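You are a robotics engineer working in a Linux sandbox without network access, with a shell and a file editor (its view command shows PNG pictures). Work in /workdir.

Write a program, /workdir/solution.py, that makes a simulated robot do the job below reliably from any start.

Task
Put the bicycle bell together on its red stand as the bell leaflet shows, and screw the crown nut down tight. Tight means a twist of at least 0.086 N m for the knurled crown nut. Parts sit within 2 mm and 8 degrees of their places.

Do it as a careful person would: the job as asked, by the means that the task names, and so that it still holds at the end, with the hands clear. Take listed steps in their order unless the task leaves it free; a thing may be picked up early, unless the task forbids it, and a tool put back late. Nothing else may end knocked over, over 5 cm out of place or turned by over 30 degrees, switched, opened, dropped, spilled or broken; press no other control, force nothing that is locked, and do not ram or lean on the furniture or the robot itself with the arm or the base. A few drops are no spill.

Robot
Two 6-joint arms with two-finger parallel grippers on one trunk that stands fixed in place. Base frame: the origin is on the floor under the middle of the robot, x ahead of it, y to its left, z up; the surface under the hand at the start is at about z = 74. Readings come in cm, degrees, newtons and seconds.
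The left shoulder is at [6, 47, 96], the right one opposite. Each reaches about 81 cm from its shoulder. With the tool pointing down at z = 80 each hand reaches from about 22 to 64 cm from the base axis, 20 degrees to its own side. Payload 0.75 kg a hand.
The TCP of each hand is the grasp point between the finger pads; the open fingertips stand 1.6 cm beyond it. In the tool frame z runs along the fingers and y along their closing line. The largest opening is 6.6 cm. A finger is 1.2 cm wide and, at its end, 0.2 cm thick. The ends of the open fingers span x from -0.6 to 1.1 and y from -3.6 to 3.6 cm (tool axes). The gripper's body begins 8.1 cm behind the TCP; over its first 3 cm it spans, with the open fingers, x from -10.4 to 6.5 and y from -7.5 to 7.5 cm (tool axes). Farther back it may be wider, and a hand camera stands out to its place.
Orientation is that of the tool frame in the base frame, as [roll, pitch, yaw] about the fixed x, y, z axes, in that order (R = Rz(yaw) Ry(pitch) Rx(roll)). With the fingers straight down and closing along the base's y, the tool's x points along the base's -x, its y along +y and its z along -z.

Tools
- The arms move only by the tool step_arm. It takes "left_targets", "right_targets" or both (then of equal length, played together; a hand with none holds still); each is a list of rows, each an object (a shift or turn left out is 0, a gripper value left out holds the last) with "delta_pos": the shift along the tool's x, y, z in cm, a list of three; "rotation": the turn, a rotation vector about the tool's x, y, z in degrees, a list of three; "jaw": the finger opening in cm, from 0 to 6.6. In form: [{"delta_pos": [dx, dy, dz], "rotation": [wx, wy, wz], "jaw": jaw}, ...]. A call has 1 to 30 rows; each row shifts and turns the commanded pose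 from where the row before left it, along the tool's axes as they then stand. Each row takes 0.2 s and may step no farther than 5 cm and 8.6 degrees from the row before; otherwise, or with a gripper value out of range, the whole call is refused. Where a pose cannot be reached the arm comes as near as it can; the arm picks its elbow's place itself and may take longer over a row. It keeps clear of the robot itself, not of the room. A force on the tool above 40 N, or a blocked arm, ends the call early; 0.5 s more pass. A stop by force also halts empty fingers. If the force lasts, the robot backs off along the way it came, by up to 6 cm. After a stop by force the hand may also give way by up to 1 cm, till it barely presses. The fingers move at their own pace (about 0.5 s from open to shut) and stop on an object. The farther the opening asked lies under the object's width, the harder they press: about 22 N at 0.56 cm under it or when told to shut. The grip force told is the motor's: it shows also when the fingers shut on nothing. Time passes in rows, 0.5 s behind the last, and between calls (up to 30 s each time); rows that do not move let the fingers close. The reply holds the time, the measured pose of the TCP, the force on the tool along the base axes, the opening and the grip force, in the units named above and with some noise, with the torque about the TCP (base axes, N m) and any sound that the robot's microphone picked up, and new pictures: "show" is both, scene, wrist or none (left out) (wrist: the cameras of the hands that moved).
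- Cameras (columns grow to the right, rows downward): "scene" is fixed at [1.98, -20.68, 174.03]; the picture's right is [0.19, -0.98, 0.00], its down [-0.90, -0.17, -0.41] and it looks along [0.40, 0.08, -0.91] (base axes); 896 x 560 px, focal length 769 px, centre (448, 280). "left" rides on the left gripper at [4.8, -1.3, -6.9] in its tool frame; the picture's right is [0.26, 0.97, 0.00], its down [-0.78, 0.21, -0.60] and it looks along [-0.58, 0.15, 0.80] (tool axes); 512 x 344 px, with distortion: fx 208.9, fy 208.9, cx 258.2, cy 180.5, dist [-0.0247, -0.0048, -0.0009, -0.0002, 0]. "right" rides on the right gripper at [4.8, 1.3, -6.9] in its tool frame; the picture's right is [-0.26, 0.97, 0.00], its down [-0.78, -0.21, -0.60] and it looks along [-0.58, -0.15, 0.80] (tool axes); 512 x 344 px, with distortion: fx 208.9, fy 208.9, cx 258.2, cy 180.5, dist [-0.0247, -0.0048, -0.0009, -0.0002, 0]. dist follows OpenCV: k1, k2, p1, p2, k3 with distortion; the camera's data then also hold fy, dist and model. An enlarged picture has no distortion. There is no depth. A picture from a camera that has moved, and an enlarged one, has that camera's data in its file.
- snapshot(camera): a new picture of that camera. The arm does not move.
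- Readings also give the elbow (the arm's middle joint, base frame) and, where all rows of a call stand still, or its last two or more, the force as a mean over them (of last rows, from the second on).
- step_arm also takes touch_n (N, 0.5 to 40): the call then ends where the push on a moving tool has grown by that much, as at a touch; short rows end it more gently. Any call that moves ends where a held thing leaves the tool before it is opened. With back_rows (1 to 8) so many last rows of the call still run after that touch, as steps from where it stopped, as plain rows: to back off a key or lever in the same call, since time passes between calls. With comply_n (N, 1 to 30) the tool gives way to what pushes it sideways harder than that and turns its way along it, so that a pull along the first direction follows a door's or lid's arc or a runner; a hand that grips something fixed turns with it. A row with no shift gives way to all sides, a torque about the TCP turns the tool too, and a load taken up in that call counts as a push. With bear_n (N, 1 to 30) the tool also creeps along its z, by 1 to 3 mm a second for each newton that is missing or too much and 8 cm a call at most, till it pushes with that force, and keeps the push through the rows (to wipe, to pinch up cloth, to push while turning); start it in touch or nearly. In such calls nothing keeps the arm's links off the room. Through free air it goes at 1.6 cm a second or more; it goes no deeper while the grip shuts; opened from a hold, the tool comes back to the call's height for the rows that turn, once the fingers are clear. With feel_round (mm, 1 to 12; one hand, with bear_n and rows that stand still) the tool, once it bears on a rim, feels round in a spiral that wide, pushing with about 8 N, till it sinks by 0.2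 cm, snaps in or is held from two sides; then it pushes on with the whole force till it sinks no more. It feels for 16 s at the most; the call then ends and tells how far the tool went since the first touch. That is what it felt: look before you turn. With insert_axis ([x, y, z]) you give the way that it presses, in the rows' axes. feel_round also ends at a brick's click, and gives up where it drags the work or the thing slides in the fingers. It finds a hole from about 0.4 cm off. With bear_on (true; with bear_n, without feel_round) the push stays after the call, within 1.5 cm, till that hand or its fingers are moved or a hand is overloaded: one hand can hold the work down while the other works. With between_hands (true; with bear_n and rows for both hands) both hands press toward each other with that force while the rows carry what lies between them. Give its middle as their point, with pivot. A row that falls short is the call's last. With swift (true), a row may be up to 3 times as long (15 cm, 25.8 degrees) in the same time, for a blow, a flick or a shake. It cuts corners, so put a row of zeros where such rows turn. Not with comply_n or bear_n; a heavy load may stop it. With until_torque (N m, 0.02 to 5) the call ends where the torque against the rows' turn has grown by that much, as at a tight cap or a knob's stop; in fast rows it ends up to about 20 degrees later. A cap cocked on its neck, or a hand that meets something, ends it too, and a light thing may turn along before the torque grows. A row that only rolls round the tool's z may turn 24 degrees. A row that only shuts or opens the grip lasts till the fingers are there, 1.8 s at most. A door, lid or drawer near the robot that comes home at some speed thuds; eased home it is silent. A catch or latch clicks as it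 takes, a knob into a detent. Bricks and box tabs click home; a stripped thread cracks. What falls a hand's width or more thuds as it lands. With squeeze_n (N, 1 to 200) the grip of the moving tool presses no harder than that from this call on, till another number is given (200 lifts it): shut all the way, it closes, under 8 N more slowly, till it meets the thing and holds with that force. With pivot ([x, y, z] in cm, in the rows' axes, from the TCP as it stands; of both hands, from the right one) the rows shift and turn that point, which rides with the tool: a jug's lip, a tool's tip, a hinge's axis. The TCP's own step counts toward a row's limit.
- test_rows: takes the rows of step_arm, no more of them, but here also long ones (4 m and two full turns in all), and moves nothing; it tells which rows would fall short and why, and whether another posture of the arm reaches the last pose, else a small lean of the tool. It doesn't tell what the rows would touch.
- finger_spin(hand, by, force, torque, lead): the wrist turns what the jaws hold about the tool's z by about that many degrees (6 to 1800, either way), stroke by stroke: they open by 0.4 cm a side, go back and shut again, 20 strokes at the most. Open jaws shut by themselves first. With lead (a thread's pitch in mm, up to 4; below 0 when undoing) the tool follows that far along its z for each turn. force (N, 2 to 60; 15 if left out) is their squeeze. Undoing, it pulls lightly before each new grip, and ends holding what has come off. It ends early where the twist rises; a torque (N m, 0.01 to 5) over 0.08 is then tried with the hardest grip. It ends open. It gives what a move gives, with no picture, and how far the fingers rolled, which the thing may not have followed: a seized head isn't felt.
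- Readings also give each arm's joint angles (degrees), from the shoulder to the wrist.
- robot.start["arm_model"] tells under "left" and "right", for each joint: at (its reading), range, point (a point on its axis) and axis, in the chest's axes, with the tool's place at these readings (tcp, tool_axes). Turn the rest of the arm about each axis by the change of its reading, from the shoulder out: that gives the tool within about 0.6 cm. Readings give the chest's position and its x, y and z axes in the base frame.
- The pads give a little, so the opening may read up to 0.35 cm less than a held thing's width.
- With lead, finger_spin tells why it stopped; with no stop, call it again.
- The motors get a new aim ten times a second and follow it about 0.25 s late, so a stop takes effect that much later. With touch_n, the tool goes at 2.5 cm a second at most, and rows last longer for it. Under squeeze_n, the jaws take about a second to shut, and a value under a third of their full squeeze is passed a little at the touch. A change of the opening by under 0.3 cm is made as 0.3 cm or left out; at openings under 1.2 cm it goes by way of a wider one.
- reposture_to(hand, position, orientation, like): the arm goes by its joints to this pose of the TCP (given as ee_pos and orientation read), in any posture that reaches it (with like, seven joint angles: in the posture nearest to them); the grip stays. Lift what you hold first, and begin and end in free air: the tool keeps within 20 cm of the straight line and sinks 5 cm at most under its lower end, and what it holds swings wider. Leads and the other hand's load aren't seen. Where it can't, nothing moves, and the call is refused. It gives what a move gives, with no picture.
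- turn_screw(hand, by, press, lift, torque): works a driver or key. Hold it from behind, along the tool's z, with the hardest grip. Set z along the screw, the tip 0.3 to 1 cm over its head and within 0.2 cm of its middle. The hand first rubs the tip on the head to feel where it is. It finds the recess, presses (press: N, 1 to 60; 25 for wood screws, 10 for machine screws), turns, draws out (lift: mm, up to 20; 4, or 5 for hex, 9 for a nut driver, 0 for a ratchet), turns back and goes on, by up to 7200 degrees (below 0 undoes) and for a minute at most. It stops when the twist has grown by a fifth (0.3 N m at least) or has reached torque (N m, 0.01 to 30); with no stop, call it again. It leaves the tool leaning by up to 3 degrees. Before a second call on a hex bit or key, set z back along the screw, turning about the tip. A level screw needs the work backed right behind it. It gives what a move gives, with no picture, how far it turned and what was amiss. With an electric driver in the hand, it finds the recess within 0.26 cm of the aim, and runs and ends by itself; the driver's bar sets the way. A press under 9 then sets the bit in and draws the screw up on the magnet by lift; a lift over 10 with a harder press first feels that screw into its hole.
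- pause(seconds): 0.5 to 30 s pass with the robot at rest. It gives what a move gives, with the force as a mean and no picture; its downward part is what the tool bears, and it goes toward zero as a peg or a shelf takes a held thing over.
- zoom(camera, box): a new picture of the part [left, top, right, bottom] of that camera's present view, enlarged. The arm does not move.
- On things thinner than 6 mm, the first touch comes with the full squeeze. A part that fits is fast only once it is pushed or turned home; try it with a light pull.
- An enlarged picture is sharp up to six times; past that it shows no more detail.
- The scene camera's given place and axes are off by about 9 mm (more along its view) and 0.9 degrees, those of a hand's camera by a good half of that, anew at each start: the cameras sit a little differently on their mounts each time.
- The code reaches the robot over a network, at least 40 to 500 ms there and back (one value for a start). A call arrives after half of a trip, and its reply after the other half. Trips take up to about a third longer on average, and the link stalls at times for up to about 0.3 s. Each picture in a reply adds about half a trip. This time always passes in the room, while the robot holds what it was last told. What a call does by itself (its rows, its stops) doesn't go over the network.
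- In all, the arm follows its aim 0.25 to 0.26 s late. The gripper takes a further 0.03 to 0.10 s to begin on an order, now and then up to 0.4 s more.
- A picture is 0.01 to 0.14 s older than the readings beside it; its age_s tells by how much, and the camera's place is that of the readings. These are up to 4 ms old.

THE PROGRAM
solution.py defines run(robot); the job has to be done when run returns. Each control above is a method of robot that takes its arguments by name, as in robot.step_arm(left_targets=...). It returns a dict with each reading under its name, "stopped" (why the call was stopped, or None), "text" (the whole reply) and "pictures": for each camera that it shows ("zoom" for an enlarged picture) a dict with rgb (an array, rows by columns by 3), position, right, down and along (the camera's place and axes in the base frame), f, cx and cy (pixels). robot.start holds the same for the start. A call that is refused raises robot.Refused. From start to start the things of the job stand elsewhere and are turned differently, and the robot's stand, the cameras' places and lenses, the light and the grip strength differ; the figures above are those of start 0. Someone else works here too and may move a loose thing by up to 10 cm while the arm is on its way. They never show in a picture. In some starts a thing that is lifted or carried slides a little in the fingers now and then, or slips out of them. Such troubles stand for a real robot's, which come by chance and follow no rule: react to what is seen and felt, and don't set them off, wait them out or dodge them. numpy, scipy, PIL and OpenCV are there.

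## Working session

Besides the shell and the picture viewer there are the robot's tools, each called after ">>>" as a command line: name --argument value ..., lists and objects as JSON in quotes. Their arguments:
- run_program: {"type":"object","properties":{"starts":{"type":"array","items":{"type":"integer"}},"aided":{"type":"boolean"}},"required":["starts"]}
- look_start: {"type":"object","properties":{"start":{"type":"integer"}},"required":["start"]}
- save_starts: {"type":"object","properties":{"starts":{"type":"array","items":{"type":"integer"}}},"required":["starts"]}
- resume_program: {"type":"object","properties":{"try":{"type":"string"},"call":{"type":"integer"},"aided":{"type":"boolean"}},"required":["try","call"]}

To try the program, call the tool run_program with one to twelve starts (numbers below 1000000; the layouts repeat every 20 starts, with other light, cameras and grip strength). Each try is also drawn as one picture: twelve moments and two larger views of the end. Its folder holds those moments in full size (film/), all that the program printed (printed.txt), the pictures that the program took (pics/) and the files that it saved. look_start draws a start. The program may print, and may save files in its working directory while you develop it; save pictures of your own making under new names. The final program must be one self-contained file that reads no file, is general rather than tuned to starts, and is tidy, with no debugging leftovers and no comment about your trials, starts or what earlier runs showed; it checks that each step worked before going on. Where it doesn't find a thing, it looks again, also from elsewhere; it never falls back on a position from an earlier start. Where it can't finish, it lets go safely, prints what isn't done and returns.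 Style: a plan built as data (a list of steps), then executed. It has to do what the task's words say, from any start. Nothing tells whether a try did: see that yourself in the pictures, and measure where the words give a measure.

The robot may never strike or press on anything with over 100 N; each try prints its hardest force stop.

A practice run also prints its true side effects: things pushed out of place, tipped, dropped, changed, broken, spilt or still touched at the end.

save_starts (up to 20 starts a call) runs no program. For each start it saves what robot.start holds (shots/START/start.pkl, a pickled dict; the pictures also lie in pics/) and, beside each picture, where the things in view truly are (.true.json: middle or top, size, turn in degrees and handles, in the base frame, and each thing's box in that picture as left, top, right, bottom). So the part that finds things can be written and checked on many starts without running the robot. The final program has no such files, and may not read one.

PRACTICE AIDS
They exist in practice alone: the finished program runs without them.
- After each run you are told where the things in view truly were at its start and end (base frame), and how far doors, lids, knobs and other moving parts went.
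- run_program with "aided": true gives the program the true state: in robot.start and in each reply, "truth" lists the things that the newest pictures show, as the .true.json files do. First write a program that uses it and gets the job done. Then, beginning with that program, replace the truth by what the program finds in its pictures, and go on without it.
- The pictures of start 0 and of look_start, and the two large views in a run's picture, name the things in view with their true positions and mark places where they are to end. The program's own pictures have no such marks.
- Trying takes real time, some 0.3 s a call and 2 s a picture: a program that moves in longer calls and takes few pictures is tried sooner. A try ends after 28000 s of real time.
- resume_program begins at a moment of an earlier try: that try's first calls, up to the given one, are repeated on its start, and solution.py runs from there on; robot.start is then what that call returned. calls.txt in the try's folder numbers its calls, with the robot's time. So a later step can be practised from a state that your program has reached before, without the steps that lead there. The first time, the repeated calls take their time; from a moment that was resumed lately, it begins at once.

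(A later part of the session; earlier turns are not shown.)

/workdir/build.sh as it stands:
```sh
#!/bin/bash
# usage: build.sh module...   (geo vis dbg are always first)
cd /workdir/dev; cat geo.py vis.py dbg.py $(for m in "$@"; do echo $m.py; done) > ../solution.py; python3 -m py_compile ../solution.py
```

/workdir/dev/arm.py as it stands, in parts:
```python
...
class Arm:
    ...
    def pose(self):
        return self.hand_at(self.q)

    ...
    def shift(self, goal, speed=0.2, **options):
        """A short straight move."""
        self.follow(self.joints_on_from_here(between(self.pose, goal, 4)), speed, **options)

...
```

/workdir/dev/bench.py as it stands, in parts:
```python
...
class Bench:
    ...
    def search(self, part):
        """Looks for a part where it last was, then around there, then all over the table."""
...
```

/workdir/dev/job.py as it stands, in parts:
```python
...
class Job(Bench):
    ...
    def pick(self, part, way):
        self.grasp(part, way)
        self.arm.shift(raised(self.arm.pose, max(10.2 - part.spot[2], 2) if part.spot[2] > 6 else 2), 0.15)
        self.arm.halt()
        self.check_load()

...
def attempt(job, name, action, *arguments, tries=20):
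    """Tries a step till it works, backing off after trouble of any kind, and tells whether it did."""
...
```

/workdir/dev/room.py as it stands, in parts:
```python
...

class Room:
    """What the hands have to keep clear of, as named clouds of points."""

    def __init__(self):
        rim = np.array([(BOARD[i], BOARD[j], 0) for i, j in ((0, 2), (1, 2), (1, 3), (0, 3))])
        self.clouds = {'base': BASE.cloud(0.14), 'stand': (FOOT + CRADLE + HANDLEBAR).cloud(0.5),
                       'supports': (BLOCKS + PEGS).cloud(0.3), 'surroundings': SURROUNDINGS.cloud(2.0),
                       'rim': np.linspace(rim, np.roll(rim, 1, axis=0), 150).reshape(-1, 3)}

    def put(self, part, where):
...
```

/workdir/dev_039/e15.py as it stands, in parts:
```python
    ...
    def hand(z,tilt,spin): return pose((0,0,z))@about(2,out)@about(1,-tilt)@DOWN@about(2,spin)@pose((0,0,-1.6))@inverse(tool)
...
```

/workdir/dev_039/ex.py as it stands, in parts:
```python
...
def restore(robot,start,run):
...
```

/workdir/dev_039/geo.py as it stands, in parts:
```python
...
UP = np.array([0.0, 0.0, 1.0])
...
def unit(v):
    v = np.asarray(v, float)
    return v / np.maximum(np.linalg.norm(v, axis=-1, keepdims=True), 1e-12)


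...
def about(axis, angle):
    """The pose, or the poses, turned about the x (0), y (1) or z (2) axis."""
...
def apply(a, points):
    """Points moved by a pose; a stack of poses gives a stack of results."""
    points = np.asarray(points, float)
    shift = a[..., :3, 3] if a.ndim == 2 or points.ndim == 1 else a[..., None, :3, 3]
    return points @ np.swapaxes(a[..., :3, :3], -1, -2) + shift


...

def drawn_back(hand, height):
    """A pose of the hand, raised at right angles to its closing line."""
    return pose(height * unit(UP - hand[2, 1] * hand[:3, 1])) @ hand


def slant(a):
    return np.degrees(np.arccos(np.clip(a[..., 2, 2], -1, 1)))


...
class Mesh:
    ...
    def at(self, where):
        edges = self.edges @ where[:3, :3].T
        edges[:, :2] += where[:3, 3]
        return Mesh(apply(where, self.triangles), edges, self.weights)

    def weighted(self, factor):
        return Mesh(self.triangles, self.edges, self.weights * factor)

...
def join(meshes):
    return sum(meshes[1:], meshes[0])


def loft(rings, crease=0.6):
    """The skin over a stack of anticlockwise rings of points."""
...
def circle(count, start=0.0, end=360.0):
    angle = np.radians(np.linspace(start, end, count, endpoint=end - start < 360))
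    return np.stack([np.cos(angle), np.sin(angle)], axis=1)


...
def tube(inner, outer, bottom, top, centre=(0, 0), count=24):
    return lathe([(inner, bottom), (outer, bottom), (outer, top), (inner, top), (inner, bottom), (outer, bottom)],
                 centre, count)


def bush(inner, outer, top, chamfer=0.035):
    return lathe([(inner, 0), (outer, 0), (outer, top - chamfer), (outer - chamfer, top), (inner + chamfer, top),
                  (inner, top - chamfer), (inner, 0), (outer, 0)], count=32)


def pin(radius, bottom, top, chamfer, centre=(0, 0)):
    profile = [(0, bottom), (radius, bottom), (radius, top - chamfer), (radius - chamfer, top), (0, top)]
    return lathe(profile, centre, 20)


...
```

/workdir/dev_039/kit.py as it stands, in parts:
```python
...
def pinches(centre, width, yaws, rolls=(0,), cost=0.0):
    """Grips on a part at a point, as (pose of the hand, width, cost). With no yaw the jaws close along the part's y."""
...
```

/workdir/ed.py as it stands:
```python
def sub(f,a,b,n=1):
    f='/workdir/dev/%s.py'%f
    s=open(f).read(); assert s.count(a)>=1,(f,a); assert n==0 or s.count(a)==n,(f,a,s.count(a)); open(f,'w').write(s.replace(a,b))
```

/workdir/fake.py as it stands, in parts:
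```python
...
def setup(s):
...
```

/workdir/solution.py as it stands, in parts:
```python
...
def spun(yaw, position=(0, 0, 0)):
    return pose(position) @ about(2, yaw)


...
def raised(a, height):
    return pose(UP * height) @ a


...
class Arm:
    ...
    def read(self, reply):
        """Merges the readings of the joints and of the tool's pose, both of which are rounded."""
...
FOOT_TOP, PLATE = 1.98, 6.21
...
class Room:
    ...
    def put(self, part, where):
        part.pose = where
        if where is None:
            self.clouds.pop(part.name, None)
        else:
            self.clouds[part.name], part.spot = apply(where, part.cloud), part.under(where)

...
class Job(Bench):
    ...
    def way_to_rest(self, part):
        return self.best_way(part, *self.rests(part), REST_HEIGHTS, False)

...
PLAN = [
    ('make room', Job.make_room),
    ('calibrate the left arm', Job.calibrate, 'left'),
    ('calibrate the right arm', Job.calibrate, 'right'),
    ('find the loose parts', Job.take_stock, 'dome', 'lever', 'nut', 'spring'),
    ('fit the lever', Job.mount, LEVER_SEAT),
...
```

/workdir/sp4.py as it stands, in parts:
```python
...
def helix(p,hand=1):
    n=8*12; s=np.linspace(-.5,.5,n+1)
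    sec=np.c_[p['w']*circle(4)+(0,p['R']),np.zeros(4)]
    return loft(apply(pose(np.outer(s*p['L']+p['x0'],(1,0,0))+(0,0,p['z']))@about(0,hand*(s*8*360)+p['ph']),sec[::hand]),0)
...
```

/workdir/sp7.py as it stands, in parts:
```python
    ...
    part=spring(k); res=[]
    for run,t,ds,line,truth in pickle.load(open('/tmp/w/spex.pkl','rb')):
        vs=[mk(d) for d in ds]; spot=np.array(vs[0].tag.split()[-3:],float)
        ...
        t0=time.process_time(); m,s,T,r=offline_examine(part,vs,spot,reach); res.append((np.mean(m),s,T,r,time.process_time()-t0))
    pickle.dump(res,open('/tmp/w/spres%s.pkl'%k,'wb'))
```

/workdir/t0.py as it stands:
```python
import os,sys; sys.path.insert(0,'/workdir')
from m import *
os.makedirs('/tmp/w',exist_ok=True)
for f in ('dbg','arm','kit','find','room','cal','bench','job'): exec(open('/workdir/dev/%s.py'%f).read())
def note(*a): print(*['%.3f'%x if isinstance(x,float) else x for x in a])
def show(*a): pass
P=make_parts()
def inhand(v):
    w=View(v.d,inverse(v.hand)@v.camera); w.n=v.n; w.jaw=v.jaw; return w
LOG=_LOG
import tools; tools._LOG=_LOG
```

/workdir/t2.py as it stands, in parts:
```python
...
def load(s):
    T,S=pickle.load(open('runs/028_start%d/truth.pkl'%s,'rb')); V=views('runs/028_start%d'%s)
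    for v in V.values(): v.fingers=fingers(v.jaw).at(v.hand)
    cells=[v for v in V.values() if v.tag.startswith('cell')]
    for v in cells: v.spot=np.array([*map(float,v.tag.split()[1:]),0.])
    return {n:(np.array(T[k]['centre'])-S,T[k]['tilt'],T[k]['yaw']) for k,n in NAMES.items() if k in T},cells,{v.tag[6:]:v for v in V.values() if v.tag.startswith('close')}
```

```bash
cd /workdir && export OMP_NUM_THREADS=1 OPENBLAS_NUM_THREADS=1 && cat > sp8.py <<'E'
from t0 import *
import re
X=pickle.load(open('/tmp/w/spex.pkl','rb')); R={k:pickle.load(open('/tmp/w/spres%s.pkl'%k,'rb')) for k in sys.argv[1:]}
for i,(run,t,ds,line,truth) in enumerate(X):
    m=re.search(r'\[([^\]]*)\] yaw (\S+) tilt (\S+)',truth[10:]) if truth else None
    tr=np.array(m[1].split(),float) if m else None
    s='%3d %s %4d '%(i,run[5:8]+run[-4:].replace('t','_'),t)
    T=R[sys.argv[1]][i][2]; p=apply(T,(0,0,.26)); s+='(%5.1f %5.1f %4.1f) '%tuple(p)
    s+=('T%3s'%m[3] if m and np.linalg.norm((tr-p)[:2])<1.2 else 'far ' if m else '    ')
    for k in R:
        mer,sc,T,r,c=R[k][i]; s+=' | %.2f %.2f t%3d %s'%(mer,sc,slant(T),'*' if sc>.25 and sc+mer>.71 else ' ')
    print(s)
for k in R: print(k,np.mean([r[4] for r in R[k]]))
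E
while [ ! -f /tmp/w/spresC.pkl ] && pgrep -f sp7.py >/dev/null; do sleep 5; done; python3 sp8.py A B C
```

```text
  0 033_402  358 (  8.2 -19.5  0.3) T  0 | 0.60 0.55 t  0 * | 0.60 0.56 t  0 * | 0.57 0.54 t  0 *
  1 033_407  387 ( 12.6  -4.2 -0.1) T 29 | 0.48 0.27 t 27 * | 0.50 0.34 t 28 * | 0.47 0.34 t 28 *
  2 033_409  323 (-14.8  -2.6 -0.5) T106 | 0.50 0.34 t 99 * | 0.49 0.38 t 72 * | 0.49 0.39 t107 *
  3 033_409  507 (-15.4  -2.2 -0.5) T106 | 0.52 0.31 t102 * | 0.50 0.45 t106 * | 0.50 0.42 t106 *
  4 033_409  560 (-10.8   6.1  0.4) T106 | 0.49 0.32 t 97 * | 0.47 0.48 t106 * | 0.47 0.47 t106 *
  5 033_409  622 (-11.0   2.6  0.3) T  0 | 0.52 0.50 t  0 * | 0.53 0.53 t  0 * | 0.54 0.50 t  0 *
  6 033_410  345 (-13.0  -2.0  0.3) T  0 | 0.59 0.44 t  0 * | 0.61 0.47 t  0 * | 0.59 0.46 t  0 *
  7 033_410  633 ( -0.4  -2.2  7.0) T112 | 0.44 0.44 t118 * | 0.42 0.45 t110 * | 0.42 0.42 t110 *
  8 033_410  698 ( -0.0  -1.7  6.6) T 85 | 0.41 0.23 t 11   | 0.40 0.42 t 95 * | 0.40 0.21 t  0  
  9 033_410  787 ( -0.0  -2.0  7.2) far  | 0.47 0.33 t 27 * | 0.47 0.52 t 86 * | 0.44 0.47 t 87 *
 10 033_410  826 ( -0.4  -0.7  6.8) T 85 | 0.43 0.32 t 62 * | 0.44 0.44 t 86 * | 0.46 0.42 t 86 *
 11 033_410  885 ( -0.2  -0.7  6.8) T 85 | 0.43 0.25 t 78   | 0.47 0.44 t 86 * | 0.46 0.39 t 86 *
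 12 033_410  945 ( -0.3  -0.7  6.7) T 85 | 0.46 0.41 t 63 * | 0.51 0.52 t 86 * | 0.45 0.49 t 87 *
 13 033_411  329 (  0.2 -25.9  0.3) T  0 | 0.65 0.51 t  0 * | 0.65 0.53 t  0 * | 0.61 0.51 t  0 *
 14 033_415  330 (-11.9 -16.3  0.3) T  0 | 0.64 0.54 t  0 * | 0.64 0.55 t  0 * | 0.62 0.50 t  0 *
 15 033_416  374 (  3.2 -27.1 -0.6) T  0 | 0.59 0.38 t  0 * | 0.62 0.46 t  0 * | 0.60 0.45 t  0 *
 16 033_417  325 ( -6.3  -9.9  0.3) T  0 | 0.50 0.39 t  0 * | 0.54 0.40 t  0 * | 0.51 0.38 t  0 *
 17 035_501  487 (-10.1   7.1  0.3) T  0 | 0.65 0.50 t  0 * | 0.65 0.55 t  0 * | 0.61 0.50 t  0 *
 18 035_503  450 (-12.2   0.9  0.3) T  0 | 0.65 0.45 t  0 * | 0.62 0.49 t  0 * | 0.62 0.48 t  0 *
 19 035_504  457 ( 11.4  -9.0  0.3) T  0 | 0.59 0.56 t  0 * | 0.61 0.59 t  0 * | 0.60 0.59 t  0 *
 20 035_505  513 (-13.9 -12.7  0.3) T  0 | 0.56 0.42 t  0 * | 0.56 0.47 t  0 * | 0.55 0.46 t  0 *
 21 035_506  488 (-12.4   8.6  0.3) T  0 | 0.65 0.55 t  7 * | 0.63 0.52 t  0 * | 0.60 0.49 t  0 *
 22 035_508  384 ( -4.6 -22.2  0.3) T  0 | 0.59 0.47 t  0 * | 0.60 0.49 t  0 * | 0.56 0.50 t  0 *
 23 035_510  369 (-13.0  -2.1  0.3) T  0 | 0.60 0.42 t  0 * | 0.60 0.50 t  0 * | 0.59 0.48 t  0 *
 24 035_512  411 (-11.4 -16.2  0.3) T  0 | 0.65 0.59 t  0 * | 0.64 0.62 t  0 * | 0.62 0.58 t  0 *
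 25 035_513  447 (-10.1  -1.1  0.3) T  0 | 0.58 0.43 t  0 * | 0.60 0.42 t  0 * | 0.58 0.41 t  0 *
 26 035_514  366 ( -3.3 -28.3 -0.6) T  0 | 0.58 0.53 t  0 * | 0.59 0.55 t  0 * | 0.57 0.51 t  0 *
 27 035_518  452 (  7.6  -1.7  0.3) T  0 | 0.61 0.40 t  0 * | 0.60 0.39 t  0 * | 0.60 0.39 t  0 *
 28 035_519  443 (  9.8  -2.6  0.3) T  0 | 0.52 0.41 t  0 * | 0.51 0.47 t  0 * | 0.53 0.45 t  0 *
 29 037_600  428 (  1.7 -10.9  0.3) T  0 | 0.61 0.47 t  0 * | 0.61 0.46 t  0 * | 0.60 0.44 t  0 *
 30 037_602  357 (  8.1 -19.5  0.3) T  0 | 0.60 0.40 t  0 * | 0.59 0.45 t  0 * | 0.57 0.43 t  0 *
 31 037_604  360 ( 11.4  -9.0  0.3) T  0 | 0.52 0.37 t  0 * | 0.54 0.42 t  0 * | 0.54 0.41 t  0 *
 32 037_605  349 (-13.9 -12.7  0.3) T  0 | 0.56 0.53 t  0 * | 0.58 0.57 t  0 * | 0.53 0.52 t  0 *
 33 037_607  342 ( 12.6  -4.4  0.4) T 29 | 0.51 0.12 t  6   | 0.50 0.12 t 10   | 0.46 0.18 t150  
 34 037_607  359 ( 12.6  -4.2 -0.1) T 29 | 0.49 0.28 t 27 * | 0.48 0.34 t 29 * | 0.46 0.33 t 28 *
 35 037_609  372 (-14.8  -2.6 -0.5) T106 | 0.50 0.33 t101 * | 0.49 0.37 t107 * | 0.49 0.39 t107 *
 36 037_609  551 (-15.0  -2.6 -0.3) T106 | 0.43 0.30 t102 * | 0.44 0.48 t106 * | 0.47 0.47 t106 *
 37 037_609  585 (-14.9  -2.6 -0.5) T106 | 0.48 0.39 t108 * | 0.50 0.39 t103 * | 0.49 0.39 t105 *
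 38 037_609  616 (-14.8  -2.6 -0.5) T106 | 0.48 0.40 t101 * | 0.47 0.46 t108 * | 0.48 0.43 t108 *
 39 037_609  657 (-14.9  -2.6 -0.6) T106 | 0.44 0.31 t106 * | 0.44 0.46 t108 * | 0.45 0.46 t108 *
 40 037_609  715 (-14.9  -2.5  0.1) T106 | 0.46 0.19 t111   | 0.48 0.33 t108 * | 0.50 0.39 t109 *
 41 037_609  752 (-15.2  -2.1 -0.5) T106 | 0.46 0.31 t102 * | 0.49 0.38 t 73 * | 0.49 0.42 t106 *
 42 037_609  783 (-15.2  -2.1 -0.5) T106 | 0.44 0.39 t 99 * | 0.45 0.45 t109 * | 0.49 0.41 t109 *
 43 037_609  815 (-15.2  -2.1 -0.5) T106 | 0.44 0.38 t100 * | 0.46 0.48 t109 * | 0.49 0.42 t109 *
 44 037_609  846 (-15.2  -2.1 -0.5) T106 | 0.45 0.42 t 99 * | 0.45 0.35 t 71 * | 0.47 0.41 t108 *
 45 037_610  333 (-13.1  -2.1  0.3) T  0 | 0.60 0.37 t  6 * | 0.61 0.38 t  0 * | 0.60 0.40 t  0 *
 46 037_611  378 (  0.3 -25.9  0.3) T  0 | 0.65 0.48 t  0 * | 0.65 0.53 t  0 * | 0.63 0.53 t  0 *
 47 037_614  421 ( -3.2 -28.3 -0.6) T  0 | 0.58 0.35 t  0 * | 0.58 0.33 t  0 * | 0.55 0.33 t  0 *
 48 037_615  373 (-12.0 -16.3  0.3) T  0 | 0.64 0.51 t  0 * | 0.65 0.64 t  0 * | 0.61 0.58 t  0 *
 49 037_616  386 (  3.2 -27.1 -0.6) T  0 | 0.55 0.38 t  0 * | 0.55 0.48 t  0 * | 0.57 0.45 t  0 *
 50 037_616  582 (  3.2 -27.1 -0.6) T  0 | 0.57 0.50 t  0 * | 0.60 0.51 t  0 * | 0.57 0.48 t  0 *
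 51 037_617  501 ( -6.4  -9.9  0.3) T  0 | 0.52 0.41 t  0 * | 0.52 0.46 t  0 * | 0.52 0.45 t  0 *
 52 037_617  842 ( -6.4  -9.9  0.3) T  0 | 0.54 0.55 t  0 * | 0.55 0.58 t  0 * | 0.57 0.53 t  0 *
 53 038_701  379 (-10.1   7.1  0.3)      | 0.64 0.40 t  0 * | 0.61 0.45 t  0 * | 0.59 0.41 t  0 *
 54 038_701  551 (-11.0  -2.0  0.3)      | 0.62 0.54 t  0 * | 0.62 0.54 t  0 * | 0.61 0.51 t  0 *
 55 038_701  639 (-11.0   0.1  0.3)      | 0.53 0.38 t  0 * | 0.55 0.43 t  0 * | 0.53 0.41 t  0 *
 56 038_703  397 (-12.2   0.9  0.3)      | 0.64 0.49 t  0 * | 0.62 0.53 t  0 * | 0.62 0.51 t  0 *
 57 038_706  417 (-12.3   8.6  0.3)      | 0.64 0.56 t  8 * | 0.62 0.53 t  0 * | 0.60 0.49 t  0 *
 58 038_708  443 ( -4.4 -22.2  0.3)      | 0.59 0.49 t  0 * | 0.61 0.53 t  0 * | 0.57 0.52 t  0 *
 59 038_709  433 (-14.8  -2.6 -0.6)      | 0.51 0.37 t114 * | 0.51 0.40 t 73 * | 0.48 0.43 t106 *
 60 038_709  678 (-10.6  -5.9  0.3)      | 0.46 0.31 t100 * | 0.46 0.33 t 75 * | 0.47 0.31 t101 *
 61 038_709  742 (-10.7   1.1  0.3)      | 0.26 0.18 t  0   | 0.27 0.21 t  2   | 0.23 0.18 t  0  
 62 038_709  788 ( -8.9   0.3  0.3)      | 0.56 0.33 t  0 * | 0.54 0.45 t  0 * | 0.56 0.42 t  0 *
 63 038_710  553 (-13.0  -2.0  0.3)      | 0.59 0.32 t  0 * | 0.58 0.34 t  0 * | 0.58 0.35 t  0 *
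 64 038_712  388 (-11.4 -16.2  0.3)      | 0.61 0.48 t  0 * | 0.60 0.50 t  0 * | 0.58 0.48 t  0 *
 65 038_713  373 (-10.2  -1.1  0.3)      | 0.56 0.49 t  0 * | 0.57 0.54 t  0 * | 0.55 0.50 t  0 *
 66 038_714  397 ( -3.4 -28.2 -0.6)      | 0.56 0.38 t  0 * | 0.60 0.39 t  0 * | 0.57 0.36 t  0 *
 67 038_717  397 ( -6.3  -9.9  0.3)      | 0.56 0.52 t  0 * | 0.58 0.56 t  0 * | 0.58 0.51 t  0 *
 68 038_717  667 ( -6.3  -9.9  0.3)      | 0.54 0.54 t  0 * | 0.55 0.54 t  0 * | 0.53 0.52 t  0 *
 69 038_717  748 ( -6.4  -9.9  0.3)      | 0.53 0.53 t  0 * | 0.56 0.53 t  0 * | 0.55 0.51 t  0 *
 70 038_718  397 (  7.7  -1.6  0.3)      | 0.61 0.40 t  0 * | 0.62 0.43 t  0 * | 0.61 0.43 t  0 *
 71 038_719  399 (  9.8  -2.6  0.3)      | 0.52 0.37 t  0 * | 0.53 0.42 t  0 * | 0.53 0.40 t  0 *
 72 041_809  383 (-14.7  -2.7 -0.4) T106 | 0.46 0.21 t 60   | 0.48 0.42 t 73 * | 0.47 0.41 t107 *
 73 041_809  564 (-14.8  -2.5 -0.5) T106 | 0.44 0.27 t113   | 0.46 0.32 t107 * | 0.46 0.34 t106 *
 74 041_809  608 (-14.8  -2.5 -0.5) T106 | 0.43 0.26 t 99   | 0.49 0.39 t108 * | 0.49 0.39 t108 *
 75 041_809  624 (-10.7 -13.9  0.7) far  | 0.28 0.07 t103   | 0.25 0.14 t 70   | 0.20 0.10 t 70  
 76 041_809  641 ( -5.9 -12.0  0.9) far  | 0.28 0.18 t 82   | 0.29 0.13 t 82   | 0.23 0.08 t 81  
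 77 041_809  659 (-14.2   4.6  0.7) far  | 0.27 0.39 t 92   | 0.32 0.39 t 87 * | 0.23 0.32 t 86  
 78 041_809  858 ( -0.1  -2.0  7.1) far  | 0.47 0.12 t 28   | 0.46 0.24 t  0   | 0.42 0.10 t 26  
 79 041_809  876 (-14.8  -2.5 -0.5) T106 | 0.45 0.22 t 98   | 0.47 0.33 t 73 * | 0.46 0.30 t107 *
 80 041_809  892 (  1.1   3.8  7.7) far  | 0.33 0.07 t 65   | 0.35 0.10 t114   | 0.31 0.11 t 20  
 81 041_809  913 ( -7.7 -19.7  0.4) far  | 0.39 0.16 t 65   | 0.38 0.10 t 61   | 0.28 0.11 t 61  
 82 041_809  941 (-14.0  -3.4  0.4) T106 | 0.42 0.08 t 58   | 0.44 0.32 t 72 * | 0.46 0.30 t108 *
 83 041_809  973 (-14.8  -2.5 -0.5) T106 | 0.43 0.23 t 98   | 0.46 0.33 t 73 * | 0.47 0.31 t106 *
 84 041_809  991 (-11.0 -13.1  0.4) far  | 0.26 0.11 t 75   | 0.26 0.12 t 75   | 0.23 0.05 t116  
 85 041_809 1006 ( -7.6 -10.9  0.3) far  | 0.31 0.12 t107   | 0.33 0.12 t 72   | 0.22 0.09 t 86  
 86 041_809 1025 (-14.0   3.3  0.5) far  | 0.25 0.10 t 66   | 0.31 0.08 t 66   | 0.23 0.07 t 66  
 87 041_809 1244 ( -7.6 -20.0  0.9) far  | 0.31 0.20 t 65   | 0.27 0.08 t114   | 0.24 0.05 t114  
 88 041_809 1261 (-14.0  -3.4  0.5) T106 | 0.45 0.04 t 59   | 0.47 0.35 t 73 * | 0.47 0.35 t107 *
 89 041_809 1277 ( -0.1   1.5  7.9) far  | 0.32 0.11 t 89   | 0.33 0.24 t 68   | 0.31 0.07 t127  
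 90 041_809 1298 ( -7.5 -20.2  1.4) far  | 0.34 0.06 t 62   | 0.39 0.08 t 62   | 0.30 0.10 t 57  
 91 041_809 1322 (-14.6  -2.4  0.6) T106 | 0.42 0.11 t118   | 0.46 0.31 t 71 * | 0.45 0.30 t108 *
 92 041_809 1355 (-14.8  -2.5 -0.5) T106 | 0.43 0.22 t 98   | 0.46 0.32 t107 * | 0.43 0.31 t107 *
 93 041_809 1373 (-11.0 -13.6  0.4) far  | 0.26 0.10 t 74   | 0.26 0.08 t106   | 0.22 0.07 t 74  
 94 041_809 1390 ( -6.3 -12.3  0.7) far  | 0.28 0.42 t 93   | 0.35 0.39 t 90 * | 0.23 0.37 t 89  
 95 041_809 1409 (-14.5   6.6 -0.5) far  | 0.28 0.10 t 70   | 0.31 0.07 t 69   | 0.24 0.05 t 67  
 96 041_809 1645 (-14.3  -2.9  0.4) T106 | 0.43 0.48 t 95 * | 0.47 0.38 t108 * | 0.47 0.38 t108 *
 97 041_809 1739 (-14.4  -3.3 -0.2) T106 | 0.43 0.11 t 59   | 0.47 0.29 t107 * | 0.44 0.29 t107 *
 98 041_809 1775 (-14.8  -2.5 -0.5) T106 | 0.45 0.25 t112   | 0.48 0.33 t106 * | 0.48 0.34 t106 *
 99 041_809 1819 (-14.8  -2.5 -0.5) T106 | 0.44 0.27 t113   | 0.45 0.33 t107 * | 0.47 0.35 t106 *
100 041_809 1919 (-10.8   1.9  0.5) T106 | 0.45 0.31 t103 * | 0.49 0.53 t106 * | 0.48 0.50 t105 *
101 041_809 1983 (-10.9   6.2  0.4) T106 | 0.49 0.35 t103 * | 0.51 0.49 t108 * | 0.49 0.45 t108 *
102 041_809 2053 (-11.1   5.9  0.3) T106 | 0.51 0.36 t122 * | 0.52 0.50 t107 * | 0.50 0.48 t106 *
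103 041_809 2143 (-11.0   2.4  0.3) T  0 | 0.50 0.51 t  0 * | 0.52 0.51 t  0 * | 0.51 0.48 t  0 *
104 041_814  443 ( -3.2 -28.3 -0.6) T  0 | 0.62 0.44 t  0 * | 0.61 0.50 t  0 * | 0.60 0.48 t  0 *
105 041_829  387 (-14.9  -2.6 -0.5) T106 | 0.44 0.18 t113   | 0.44 0.24 t107   | 0.46 0.27 t107 *
106 041_829  406 ( -7.6 -19.9  0.4) far  | 0.39 0.11 t 67   | 0.38 0.09 t 67   | 0.29 0.09 t 67  
107 041_829  424 (-14.0  -3.8  0.5) far  | 0.35 0.03 t 57   | 0.36 0.06 t 57   | 0.36 0.12 t 62  
108 041_829  442 (  9.8 -26.1  0.2) far  | 0.28 0.05 t 59   | 0.31 0.06 t 63   | 0.25 0.07 t 60  
109 041_829  606 ( -1.8  -1.8  0.3) far  | 0.03 0.00 t  0   | 0.03 0.00 t  0   | 0.03 0.00 t  0  
110 041_829  669 ( -1.2  -1.8  7.3) far  | 0.42 0.19 t 26   | 0.41 0.19 t 27   | 0.41 0.11 t  1  
111 041_829  687 ( -0.1  -4.5  5.7) far  | 0.34 0.11 t 69   | 0.35 0.12 t 72   | 0.34 0.09 t 76  
112 041_829  716 ( -9.2 -10.7  1.1) far  | 0.27 0.13 t 67   | 0.28 0.15 t113   | 0.21 0.11 t112  
113 041_829  736 ( -3.1  -6.2  3.0) far  | 0.33 0.05 t 63   | 0.31 0.04 t 64   | 0.24 0.03 t 63  
114 041_829  957 ( -1.0  -1.2  7.5) far  | 0.43 0.20 t 36   | 0.45 0.20 t 67   | 0.41 0.10 t 20  
115 041_829  978 (-14.8  -2.6 -0.6) T106 | 0.52 0.38 t114 * | 0.50 0.37 t107 * | 0.50 0.42 t107 *
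116 041_829 1006 (-14.8  -2.6 -0.5) T106 | 0.44 0.30 t102 * | 0.47 0.35 t113 * | 0.46 0.33 t112 *
117 041_829 1086 (-11.0   6.0  0.5) T106 | 0.48 0.30 t101 * | 0.50 0.43 t105 * | 0.48 0.38 t106 *
118 041_829 1140 (-10.9   6.1  0.4) T106 | 0.47 0.33 t 98 * | 0.49 0.41 t106 * | 0.51 0.38 t106 *
119 041_829 1210 (-10.8   6.3  0.3) T  0 | 0.54 0.41 t  0 * | 0.55 0.45 t  0 * | 0.53 0.44 t  0 *
A 2.514193766050001
B 3.0586293877333315
C 4.554834849216665
```

```bash
cd /workdir && export OMP_NUM_THREADS=1 OPENBLAS_NUM_THREADS=1 && python3 - <<'E'
from ed import sub
sub('geo','''def teeth(angles''','''def helix(radius, wire, length, turns):
    """A coil of square wire around the x axis."""
    shares = np.linspace(-0.5, 0.5, 10 * turns + 1)
    section = np.c_[wire * circle(4) + (0, radius), np.zeros(4)]
    return loft(apply(pose(np.outer(shares, (length, 0, 0))) @ about(0, 360 * turns * shares), section), 0)


def teeth(angles''')
sub('kit','''SPRING = join([tube(0.245, 0.35, 0, 0.29, (-1, 0)), tube(0.245, 0.35, 0, 0.29, (1, 0)),
               pin(0.26, -0.57, 0.57, 0).at(pose((0, 0, 0.3)) @ about(1, 90)).weighted(np.array([0.3, 0]))])
''','''SPRING = join([*(bush(0.22, 0.355, 0.225, 0.028).at(pose((x, 0, 0))) for x in (-1, 1)),
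               helix(0.23, 0.043, 1.21, 8).at(pose(0.265 * UP)).weighted(0.2)])
''')
sub('kit','pinches((0, 0, 0.28), 0.52','pinches((0, 0, 0.265), 0.52')
sub('kit','pinches((0, 0, 0.145), 2.7','pinches((0, 0, 0.12), 2.7')
E
cat cover.py fake.py; grep -n "SETBACK\|DROPPED\|EXAMINE gear\|way gear" runs/041_start829/log.txt | cut -c1-200 | sed -n 1,40p
```

```text
# where can a dropped part be fetched from?
import sys; argv=sys.argv; sys.argv=['x']
exec(open('/workdir/fake.py').read().split("if __name__")[0])
s=int(argv[1]); job,S=setup(s); print('start',s,S[:2])
for name,f,*a in PLAN:
    if f is Job.mount: job.room.put(job.parts[a[0].name],a[0].pose)
rng=np.random.default_rng(1)
for seat,tilt in ((NUT_SEAT,90),(SECOND_RING_SEAT,0)):
    part=job.parts[seat.name]; print(part.name); worst=0
    if part.name!='nut':
        for n in('dome','nut'): job.room.put(job.parts[n],None)
    for x in (19,17,14,10,-11,-15.5,-22):
        row=[]
        for y in (34,24,12,-2,-14,-24,-36):
            if x>15 and not -5<y<16: row.append('   .'); continue
            w=spun(rng.uniform(0,360),(x,y,0))@about(0,tilt)@pose(-part.middle); p=apply(w,part.cloud); w=raised(w,floor(p).max()-p[:,2].min())
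            job.room.put(part,w); t=time.time()
            way=job.way_to_rest(part); worst=max(worst,time.time()-t)
            row.append('%4d'%way.cost if way else '   X')
        print('%5.1f'%x,*row)
    print('slowest %.1f'%worst)
# planner check on the true layouts, with nominal calibration
import pickle,numpy as np,os,json,glob,sys,time
os.makedirs('/tmp/w',exist_ok=True); os.chdir('/tmp/w')
exec(open('/workdir/solution.py').read())
LAST=[0]
def note(*a):
    if a[0]=='way': LAST[0]=a[3]
NAMES={'thumb lever':'lever','return spring':'spring','chrome dome':'dome','knurled crown nut':'nut'}
def from_truth(part,t,S):
    off={'lever':46.3}.get(part.name,0)
    c=apply(spun(-off),part.cloud); c=(c.min(0)+c.max(0))/2
    w=pose(np.array(t['centre'])-S)@spun(t['yaw'])@pose(-c)@spun(-off)
    if t['tilt']>60: w=w@pose(part.middle)@about(0,t['tilt'])@pose(-part.middle)
    low=apply(w,part.cloud); return raised(w,(floor(low).max() if w[2,3]<.6 else .9)-low[:,2].min())
def setup(s):
    class R: start=pickle.load(open('/workdir/shots/%d/start.pkl'%s,'rb'))
    T={}
    for f in sorted(glob.glob('/workdir/shots/%d/pics/*.true.json'%s)):
        d=json.load(open(f)); d=d if isinstance(d,list) else d.get('things',d)
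        for t in d: T.setdefault(t['name'],t)
    S=np.array(T['bell stand']['centre'])*(1,1,0)+(0,0,74.9)
    job=Job(R)
    for a in job.arms.values(): a.errors[12:15]=WORKPLACE-S
    for k,n in NAMES.items():
        if k in T: job.room.put(job.parts[n],from_truth(job.parts[n],T[k],S))
    return job,S
if __name__=='__main__':
  for s in map(int,sys.argv[2:]):
    job,S=setup(s); print('start',s,S[:2])
    for name,f,*a in PLAN:
        if f is not Job.mount or name.startswith('check'): continue
        seat=a[0]; part=job.parts[seat.name]; t=time.time()
        for k in range(3):
            if part.pose is None or (sys.argv[1]!='all' and part.name not in sys.argv[1].split(',')): break
            try: way,direct=job.choose(seat,(7,10,14)[k])
            except Setback: print('  ',part.name,'NONE'); break
            kind='seat' if direct else 'REST'; LAST[0]=way.cost
            _,arm,grip,tg=way; g=part.grips[grip]; h=tg@g
            print('   %-11s'%part.name,kind,'%.1f'%LAST[0],arm.hand[0],'w',part.widths[grip],'pick',arm.joints_for(part.pose@g).round().astype(int),'place',arm.joints_for(h).round().astype(int),'obl %d tilt %d roll %d left %d'%(arm.obliquity(h),180-slant(h),np.degrees(np.arcsin(h[2,1])),slant(tg)),np.round(job.letting_go(part,h,part.widths[grip],seat.heights),2),tg[:2,3].round(),'mouth',apply(inverse(g),part.mouth).round(1),'%.1fs'%(time.time()-t))
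            if kind=='seat': break
            job.room.put(part,spun(heading(tg),(*tg[:2,3],0)) if slant(tg)<50 else tg)
        job.room.put(part,seat.pose)
96:[978 132] SETBACK fit the spring there is no way to move the spring
118:[1115 145] SETBACK fit the spring the spring is not where it was expected
167:[1349 169] way gear seat 1.386 right tilt 0 [-0.1  1.5]
174:[1385 170] way gear seat 0.849 right tilt 0 [-0.1  1.5]
175:[1398 170] SETBACK fit the gear stopped in row 14 (right hand): the held thing left the tool; the commanded pose is now the measured one
176:[1401 170] DROPPED [-5.759  4.503  0.   ]
178:[1419 176] EXAMINE gear merits [0.255 0.144] score 0.073 [-5.57   6.263  0.836] tilt 58 yaw 178 low 0.00 sights 0.59 | 2.2 t58 z0.00, -0.6 t57 z0.25, -0.7 t4 z-0.00, -0.9 t55 z0.32, -1.0 t0 z0.00,
181:[1503 185] EXAMINE gear merits [0.634 0.672] score 0.628 [-5.943  7.575  0.403] tilt 179 yaw 17 low 0.00 sights 0.61 | 15.9 t179 z0.00, 15.6 t179 z0.00, 14.1 t0 z-0.00, 14.0 t0 z0.00, 14.0 t0 z-0.
183:[1503 185] way gear seat 25.000
184:[1503 187] way gear rest 16.235 right tilt 114 [-11.365   3.998]
191:[1533 188] way gear rest 14.891 right tilt 114 [-11.282   2.231]
194:[1587 193] EXAMINE gear merits [0.616 0.618] score 0.553 [-10.057   1.459   0.4  ] tilt 0 yaw -60 low 0.00 sights 0.46 | 14.8 t0 z0.00, 12.5 t179 z0.00, 12.4 t179 z0.00, 11.2 t0 z0.00, 11.1 t0 z0.
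196:[1587 195] way gear seat 1.401 right tilt 0 [-0.1  1.5]
203:[1658 196] way gear seat 0.870 right tilt 0 [-0.1  1.5]
204:[1681 196] SETBACK fit the gear stopped in row 30 (right hand): the held thing left the tool; the commanded pose is now the measured one
205:[1684 196] DROPPED [-0.619  1.02   6.21 ]
207:[1696 205] EXAMINE gear merits [0.189 0.212] score 0.051 [-2.116  2.309  6.943] tilt 61 yaw 178 low 6.09 sights 0.78 | 2.9 t61 z6.09, 2.8 t61 z6.73, 2.8 t61 z5.99, 1.8 t118 z6.55, 1.2 t61 z7.29,
210:[1790 216] EXAMINE gear merits [0.697 0.669] score 0.748 [-2.676 -0.206  2.38 ] tilt 0 yaw -119 low 1.98 sights 0.80 | 24.1 t0 z1.98, 24.0 t0 z1.98, 23.8 t0 z1.98, 23.8 t0 z1.98, 17.6 t179 z2.33,
212:[1790 223] way gear seat 25.000
213:[1790 231] way gear rest 50.000
214:[1790 231] SETBACK fit the gear there is no way to move the gear
216:[1844 238] EXAMINE gear merits [0.695 0.679] score 0.709 [-2.685 -0.211  2.38 ] tilt 0 yaw -119 low 1.98 sights 0.74 | 19.3 t0 z1.98, 19.2 t0 z1.98, 19.1 t0 z1.98, 19.1 t0 z1.98, 19.0 t0 z1.98,
218:[1844 245] way gear seat 25.000
219:[1844 252] way gear rest 50.000
220:[1844 252] SETBACK fit the gear there is no way to move the gear
222:[1901 258] EXAMINE gear merits [0.67  0.679] score 0.702 [-2.684 -0.208  2.38 ] tilt 0 yaw 44 low 1.98 sights 0.80 | 19.2 t0 z1.98, 19.2 t0 z1.98, 18.9 t0 z1.98, 18.6 t0 z1.98, 13.7 t179 z2.32,
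224:[1901 264] way gear seat 25.000
225:[1901 271] way gear rest 50.000
226:[1901 271] SETBACK fit the gear there is no way to move the gear
228:[1950 277] EXAMINE gear merits [0.673 0.672] score 0.693 [-2.693 -0.205  2.38 ] tilt 0 yaw -119 low 1.98 sights 0.75 | 18.8 t0 z1.98, 18.8 t0 z1.98, 18.8 t0 z1.98, 18.7 t0 z1.98, 18.7 t0 z1.98,
230:[1950 284] way gear seat 25.000
231:[1950 290] way gear rest 50.000
232:[1950 290] SETBACK fit the gear there is no way to move the gear
234:[2007 297] EXAMINE gear merits [0.703 0.684] score 0.693 [-2.686 -0.202  2.38 ] tilt 0 yaw 44 low 1.98 sights 0.80 | 19.3 t0 z1.98, 19.1 t0 z1.98, 18.9 t0 z1.98, 18.6 t0 z1.98, 13.9 t179 z2.33,
236:[2007 303] way gear seat 25.000
237:[2007 310] way gear rest 50.000
238:[2007 310] SETBACK fit the gear there is no way to move the gear
240:[2057 316] EXAMINE gear merits [0.655 0.667] score 0.699 [-2.72  -0.226  2.38 ] tilt 0 yaw 142 low 1.98 sights 0.75 | 18.9 t0 z1.98, 18.8 t0 z1.98, 18.8 t0 z1.98, 18.6 t0 z1.98, 18.6 t0 z1.98,
242:[2057 321] way gear seat 25.000
243:[2057 327] way gear rest 50.000
```

```bash
cd /workdir && export OMP_NUM_THREADS=1 OPENBLAS_NUM_THREADS=1 && cat > cover2.py <<'E'
import sys; argv=sys.argv; sys.argv=['x']
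exec(open('/workdir/fake.py').read().split("if __name__")[0])
s=int(argv[1]); job,S=setup(s); print('start',s,S[:2])
rng=np.random.default_rng(1)
for seat,tilt in [(globals()[a.split(':')[0]+'_SEAT'],int(a.split(':')[1])) for a in argv[2:]]:
    job,S=setup(s)
    for name,f,*a in PLAN:
        if f is Job.mount:
            if a[0] is seat: break
            job.room.put(job.parts[a[0].name],a[0].pose)
    part=job.parts[seat.name]; print(part.name,tilt); worst=0
    for x in (3.5,2.5,1.5,-1.5,-2.5,-3.5):
        row=[]
        for y in (5,2.5,0,-2.5,-5):
            if abs(y)>4 and abs(x)<2: row.append('    .   '); continue
            w=spun(rng.uniform(0,360),(x,y,0))@about(0,tilt)@pose(-part.middle); p=apply(w,part.cloud); w=raised(w,FOOT_TOP-p[:,2].min())
            job.room.put(part,w); t=time.time()
            way=job.way_to_rest(part); worst=max(worst,time.time()-t)
            row.append('%4d t%2d'%(way.cost,180-slant(w@part.grips[way.grip])) if way else '    X   ')
        print('%5.1f'%x,*row)
    print('slowest %.1f'%worst)
E
./build.sh arm kit find room cal bench job && cp solution.py /tmp/w/old_solution.py && (timeout 550 python3 cover2.py 9 GEAR:0 > /tmp/w/o1 2>&1 &) ; timeout 550 python3 cover2.py 3 SECOND_RING:0 ; sleep 20; cat /tmp/w/o1
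```

```text
start 3 [39.  6.]
second ring 0
  3.5    1 t 0    2 t 6    2 t12    4 t 6    3 t 6
  2.5    2 t 0    5 t30     X        X       5 t 0
  1.5     .        X        X        X        .   
 -1.5     .        X        X        X        .   
 -2.5    2 t 6    4 t12     X        X        X   
 -3.5    1 t 0    2 t12   12 t36    2 t 6    3 t17
slowest 8.1
start 9 [44. -4.]
gear 0
  3.5    2 t30     X        X       2 t17    0 t12
  2.5     X        X        X        X       1 t 6
  1.5     .        X        X        X        .   
 -1.5     .        X        X        X        .   
 -2.5    0 t12    0 t17     X        X        X   
 -3.5    0 t12    0 t12    1 t17    1 t17    1 t17
slowest 7.2
```

```bash
cd /workdir && export OMP_NUM_THREADS=1 OPENBLAS_NUM_THREADS=1 && python3 - <<'E'
from ed import sub
sub('geo','''def drawn_back(hand, height):
    """A pose of the hand, raised at right angles to its closing line."""
    return pose(height * unit(UP - hand[2, 1] * hand[:3, 1])) @ hand


''','')
sub('room','''class Room:
''','''def under_bell(hand):
    return np.all(np.abs(hand[:3, 3]) < (4, 6.5, 4))


def drawn_back(hand, height):
    """A pose of the hand, raised at right angles to its closing line, or backed well out from under the bell."""
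    if under_bell(hand):
        return hand @ pose(-1.7 * height * UP)
    return pose(height * unit(UP - hand[2, 1] * hand[:3, 1])) @ hand


class Room:
''')
sub('job','''        self.arm.shift(raised(self.arm.pose, max(10.2 - part.spot[2], 2) if part.spot[2] > 6 else 2), 0.15)
''','''        hand, lift = self.arm.pose, max(10.2 - part.spot[2], 2) if part.spot[2] > 6 else 2
        self.arm.shift(drawn_back(hand, 3) if under_bell(hand) else raised(hand, lift), 0.15)
''')
E
./build.sh arm kit find room cal bench job && (timeout 550 python3 cover2.py 9 GEAR:0 NUT:90 > /tmp/w/o1 2>&1 &) ; timeout 550 python3 cover2.py 3 SECOND_RING:0 PINION:0; sleep 20; cat /tmp/w/o1
```

```text
start 3 [39.  6.]
second ring 0
  3.5    1 t 0    2 t 6    2 t12    4 t 6    3 t 6
  2.5    2 t 0    2 t17    5 t30     X       5 t 0
  1.5     .        X        X        X        .   
 -1.5     .        X        X        X        .   
 -2.5    2 t 6    2 t17   11 t42    4 t30     X   
 -3.5    1 t 0    2 t12    3 t24    2 t 6    3 t24
slowest 7.7
pinion 0
  3.5    1 t 0    1 t 6    1 t 6    3 t 6    2 t 6
  2.5    1 t 6    2 t17    4 t30     X       4 t 0
  1.5     .        X        X        X        .   
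 -1.5     .      10 t48     X        X        .   
 -2.5    1 t12    2 t24    8 t42    4 t30    9 t48
 -3.5    1 t 0    1 t 6    2 t17    2 t 6    1 t24
slowest 8.8
start 9 [44. -4.]
gear 0
  3.5    2 t30     X       5 t41    2 t17    0 t12
  2.5     X        X        X        X       1 t 6
  1.5     .        X        X        X        .   
 -1.5     .       4 t41    4 t41    5 t41     .   
 -2.5    0 t12    0 t24    1 t30    2 t17    6 t35
 -3.5    0 t12    0 t12    0 t24    1 t17    1 t17
slowest 6.3
nut 90
  3.5    5 t39   11 t39    6 t29    7 t34   15 t29
  2.5     X      11 t42     X      18 t35   18 t42
  1.5     .        X        X        X        .   
 -1.5     .        X        X        X        .   
 -2.5    8 t45   13 t23     X        X      23 t36
 -3.5    3 t41   11 t 6    5 t39    2 t41    5 t41
slowest 2.9
```

```bash
cd /workdir && cat dev/res.py; ls runs/041_start829/*.pkl; head -3 runs/041_start829/calls.txt; awk '$0 ~ / 179[0-9]\./' runs/041_start829/calls.txt | head -8 | cut -c1-160; grep "## step" runs/041_start829/log.txt
```

```text
def restore(robot, run, number):
    class R: start = pickle.load(open('/workdir/shots/0/start.pkl', 'rb'))
    job = Job(R); now = robot.start['t']; r = robot.pause(seconds=.5)
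    arms, hand, parts, fitted, S = pickle.load(open('/workdir/runs/%s/state%02d.pkl' % (run, number), 'rb'))[:5]
    aims = {}
    with open('/workdir/runs/%s/trace.pkl' % run, 'rb') as f:
        while True:
            try: x = pickle.load(f)
            except EOFError: break
            if x[1] <= now + .05: aims[x[0]] = x[2]; hand = x[0]
    for h, a in job.arms.items():
        a.chain.__dict__.update(arms[h].pop('chain_')); a.__dict__.update(arms[h]); a.robot = robot; a.aim = aims[h]; a.read(r)
    job.arm = job.arms[hand]
    for n, (where, spot) in parts.items(): job.room.put(job.parts[n], where); job.parts[n].spot = spot
    job.fitted = {job.parts[n] for n in fitted}
    if S is not None: _LOG['S'] = S
    return job
def yaw_of(robot, hand, name='nut'):
    return [(t['name'].split()[-1], t['yaw']) for t in robot.snapshot(camera=hand)['truth'] if name in t['name'] or 'dome' in t['name']]
runs/041_start829/state00.pkl
runs/041_start829/state01.pkl
runs/041_start829/state02.pkl
runs/041_start829/state03.pkl
runs/041_start829/state04.pkl
runs/041_start829/state05.pkl
runs/041_start829/state06.pkl
runs/041_start829/state07.pkl
runs/041_start829/trace.pkl
runs/041_start829/views.pkl
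1 1.1 s reposture_to
2 2.2 s pause
3 6.0 s step_arm
1089 1790.7 s pause
1090 1790.8 s zoom
1091 1798.5 s snapshot
[0 0] ## step 0 calls None
[16 0] ## step 1 calls None
[90 3] ## step 2 calls None
[171 5] ## step 3 calls None
[442 67] ## step 4 calls None
[582 74] ## step 5 calls None
[1339 166] ## step 6 calls None
[1349 167] ## step 7 calls None
```

```bash
cd /workdir && cat > dev/e24.py <<'E'
def run(robot):
    job = restore(robot, '041_start829', 7)
    gear = job.parts['gear']; job.room.put(gear, None); gear.spot = np.array([-2.7, -0.2, 1.98])
    attempt(job, *PLAN[7], tries=5)
    attempt(job, *PLAN[-1])
E
./build.sh arm kit find room cal bench job res e24
```

```text
(no output)
```

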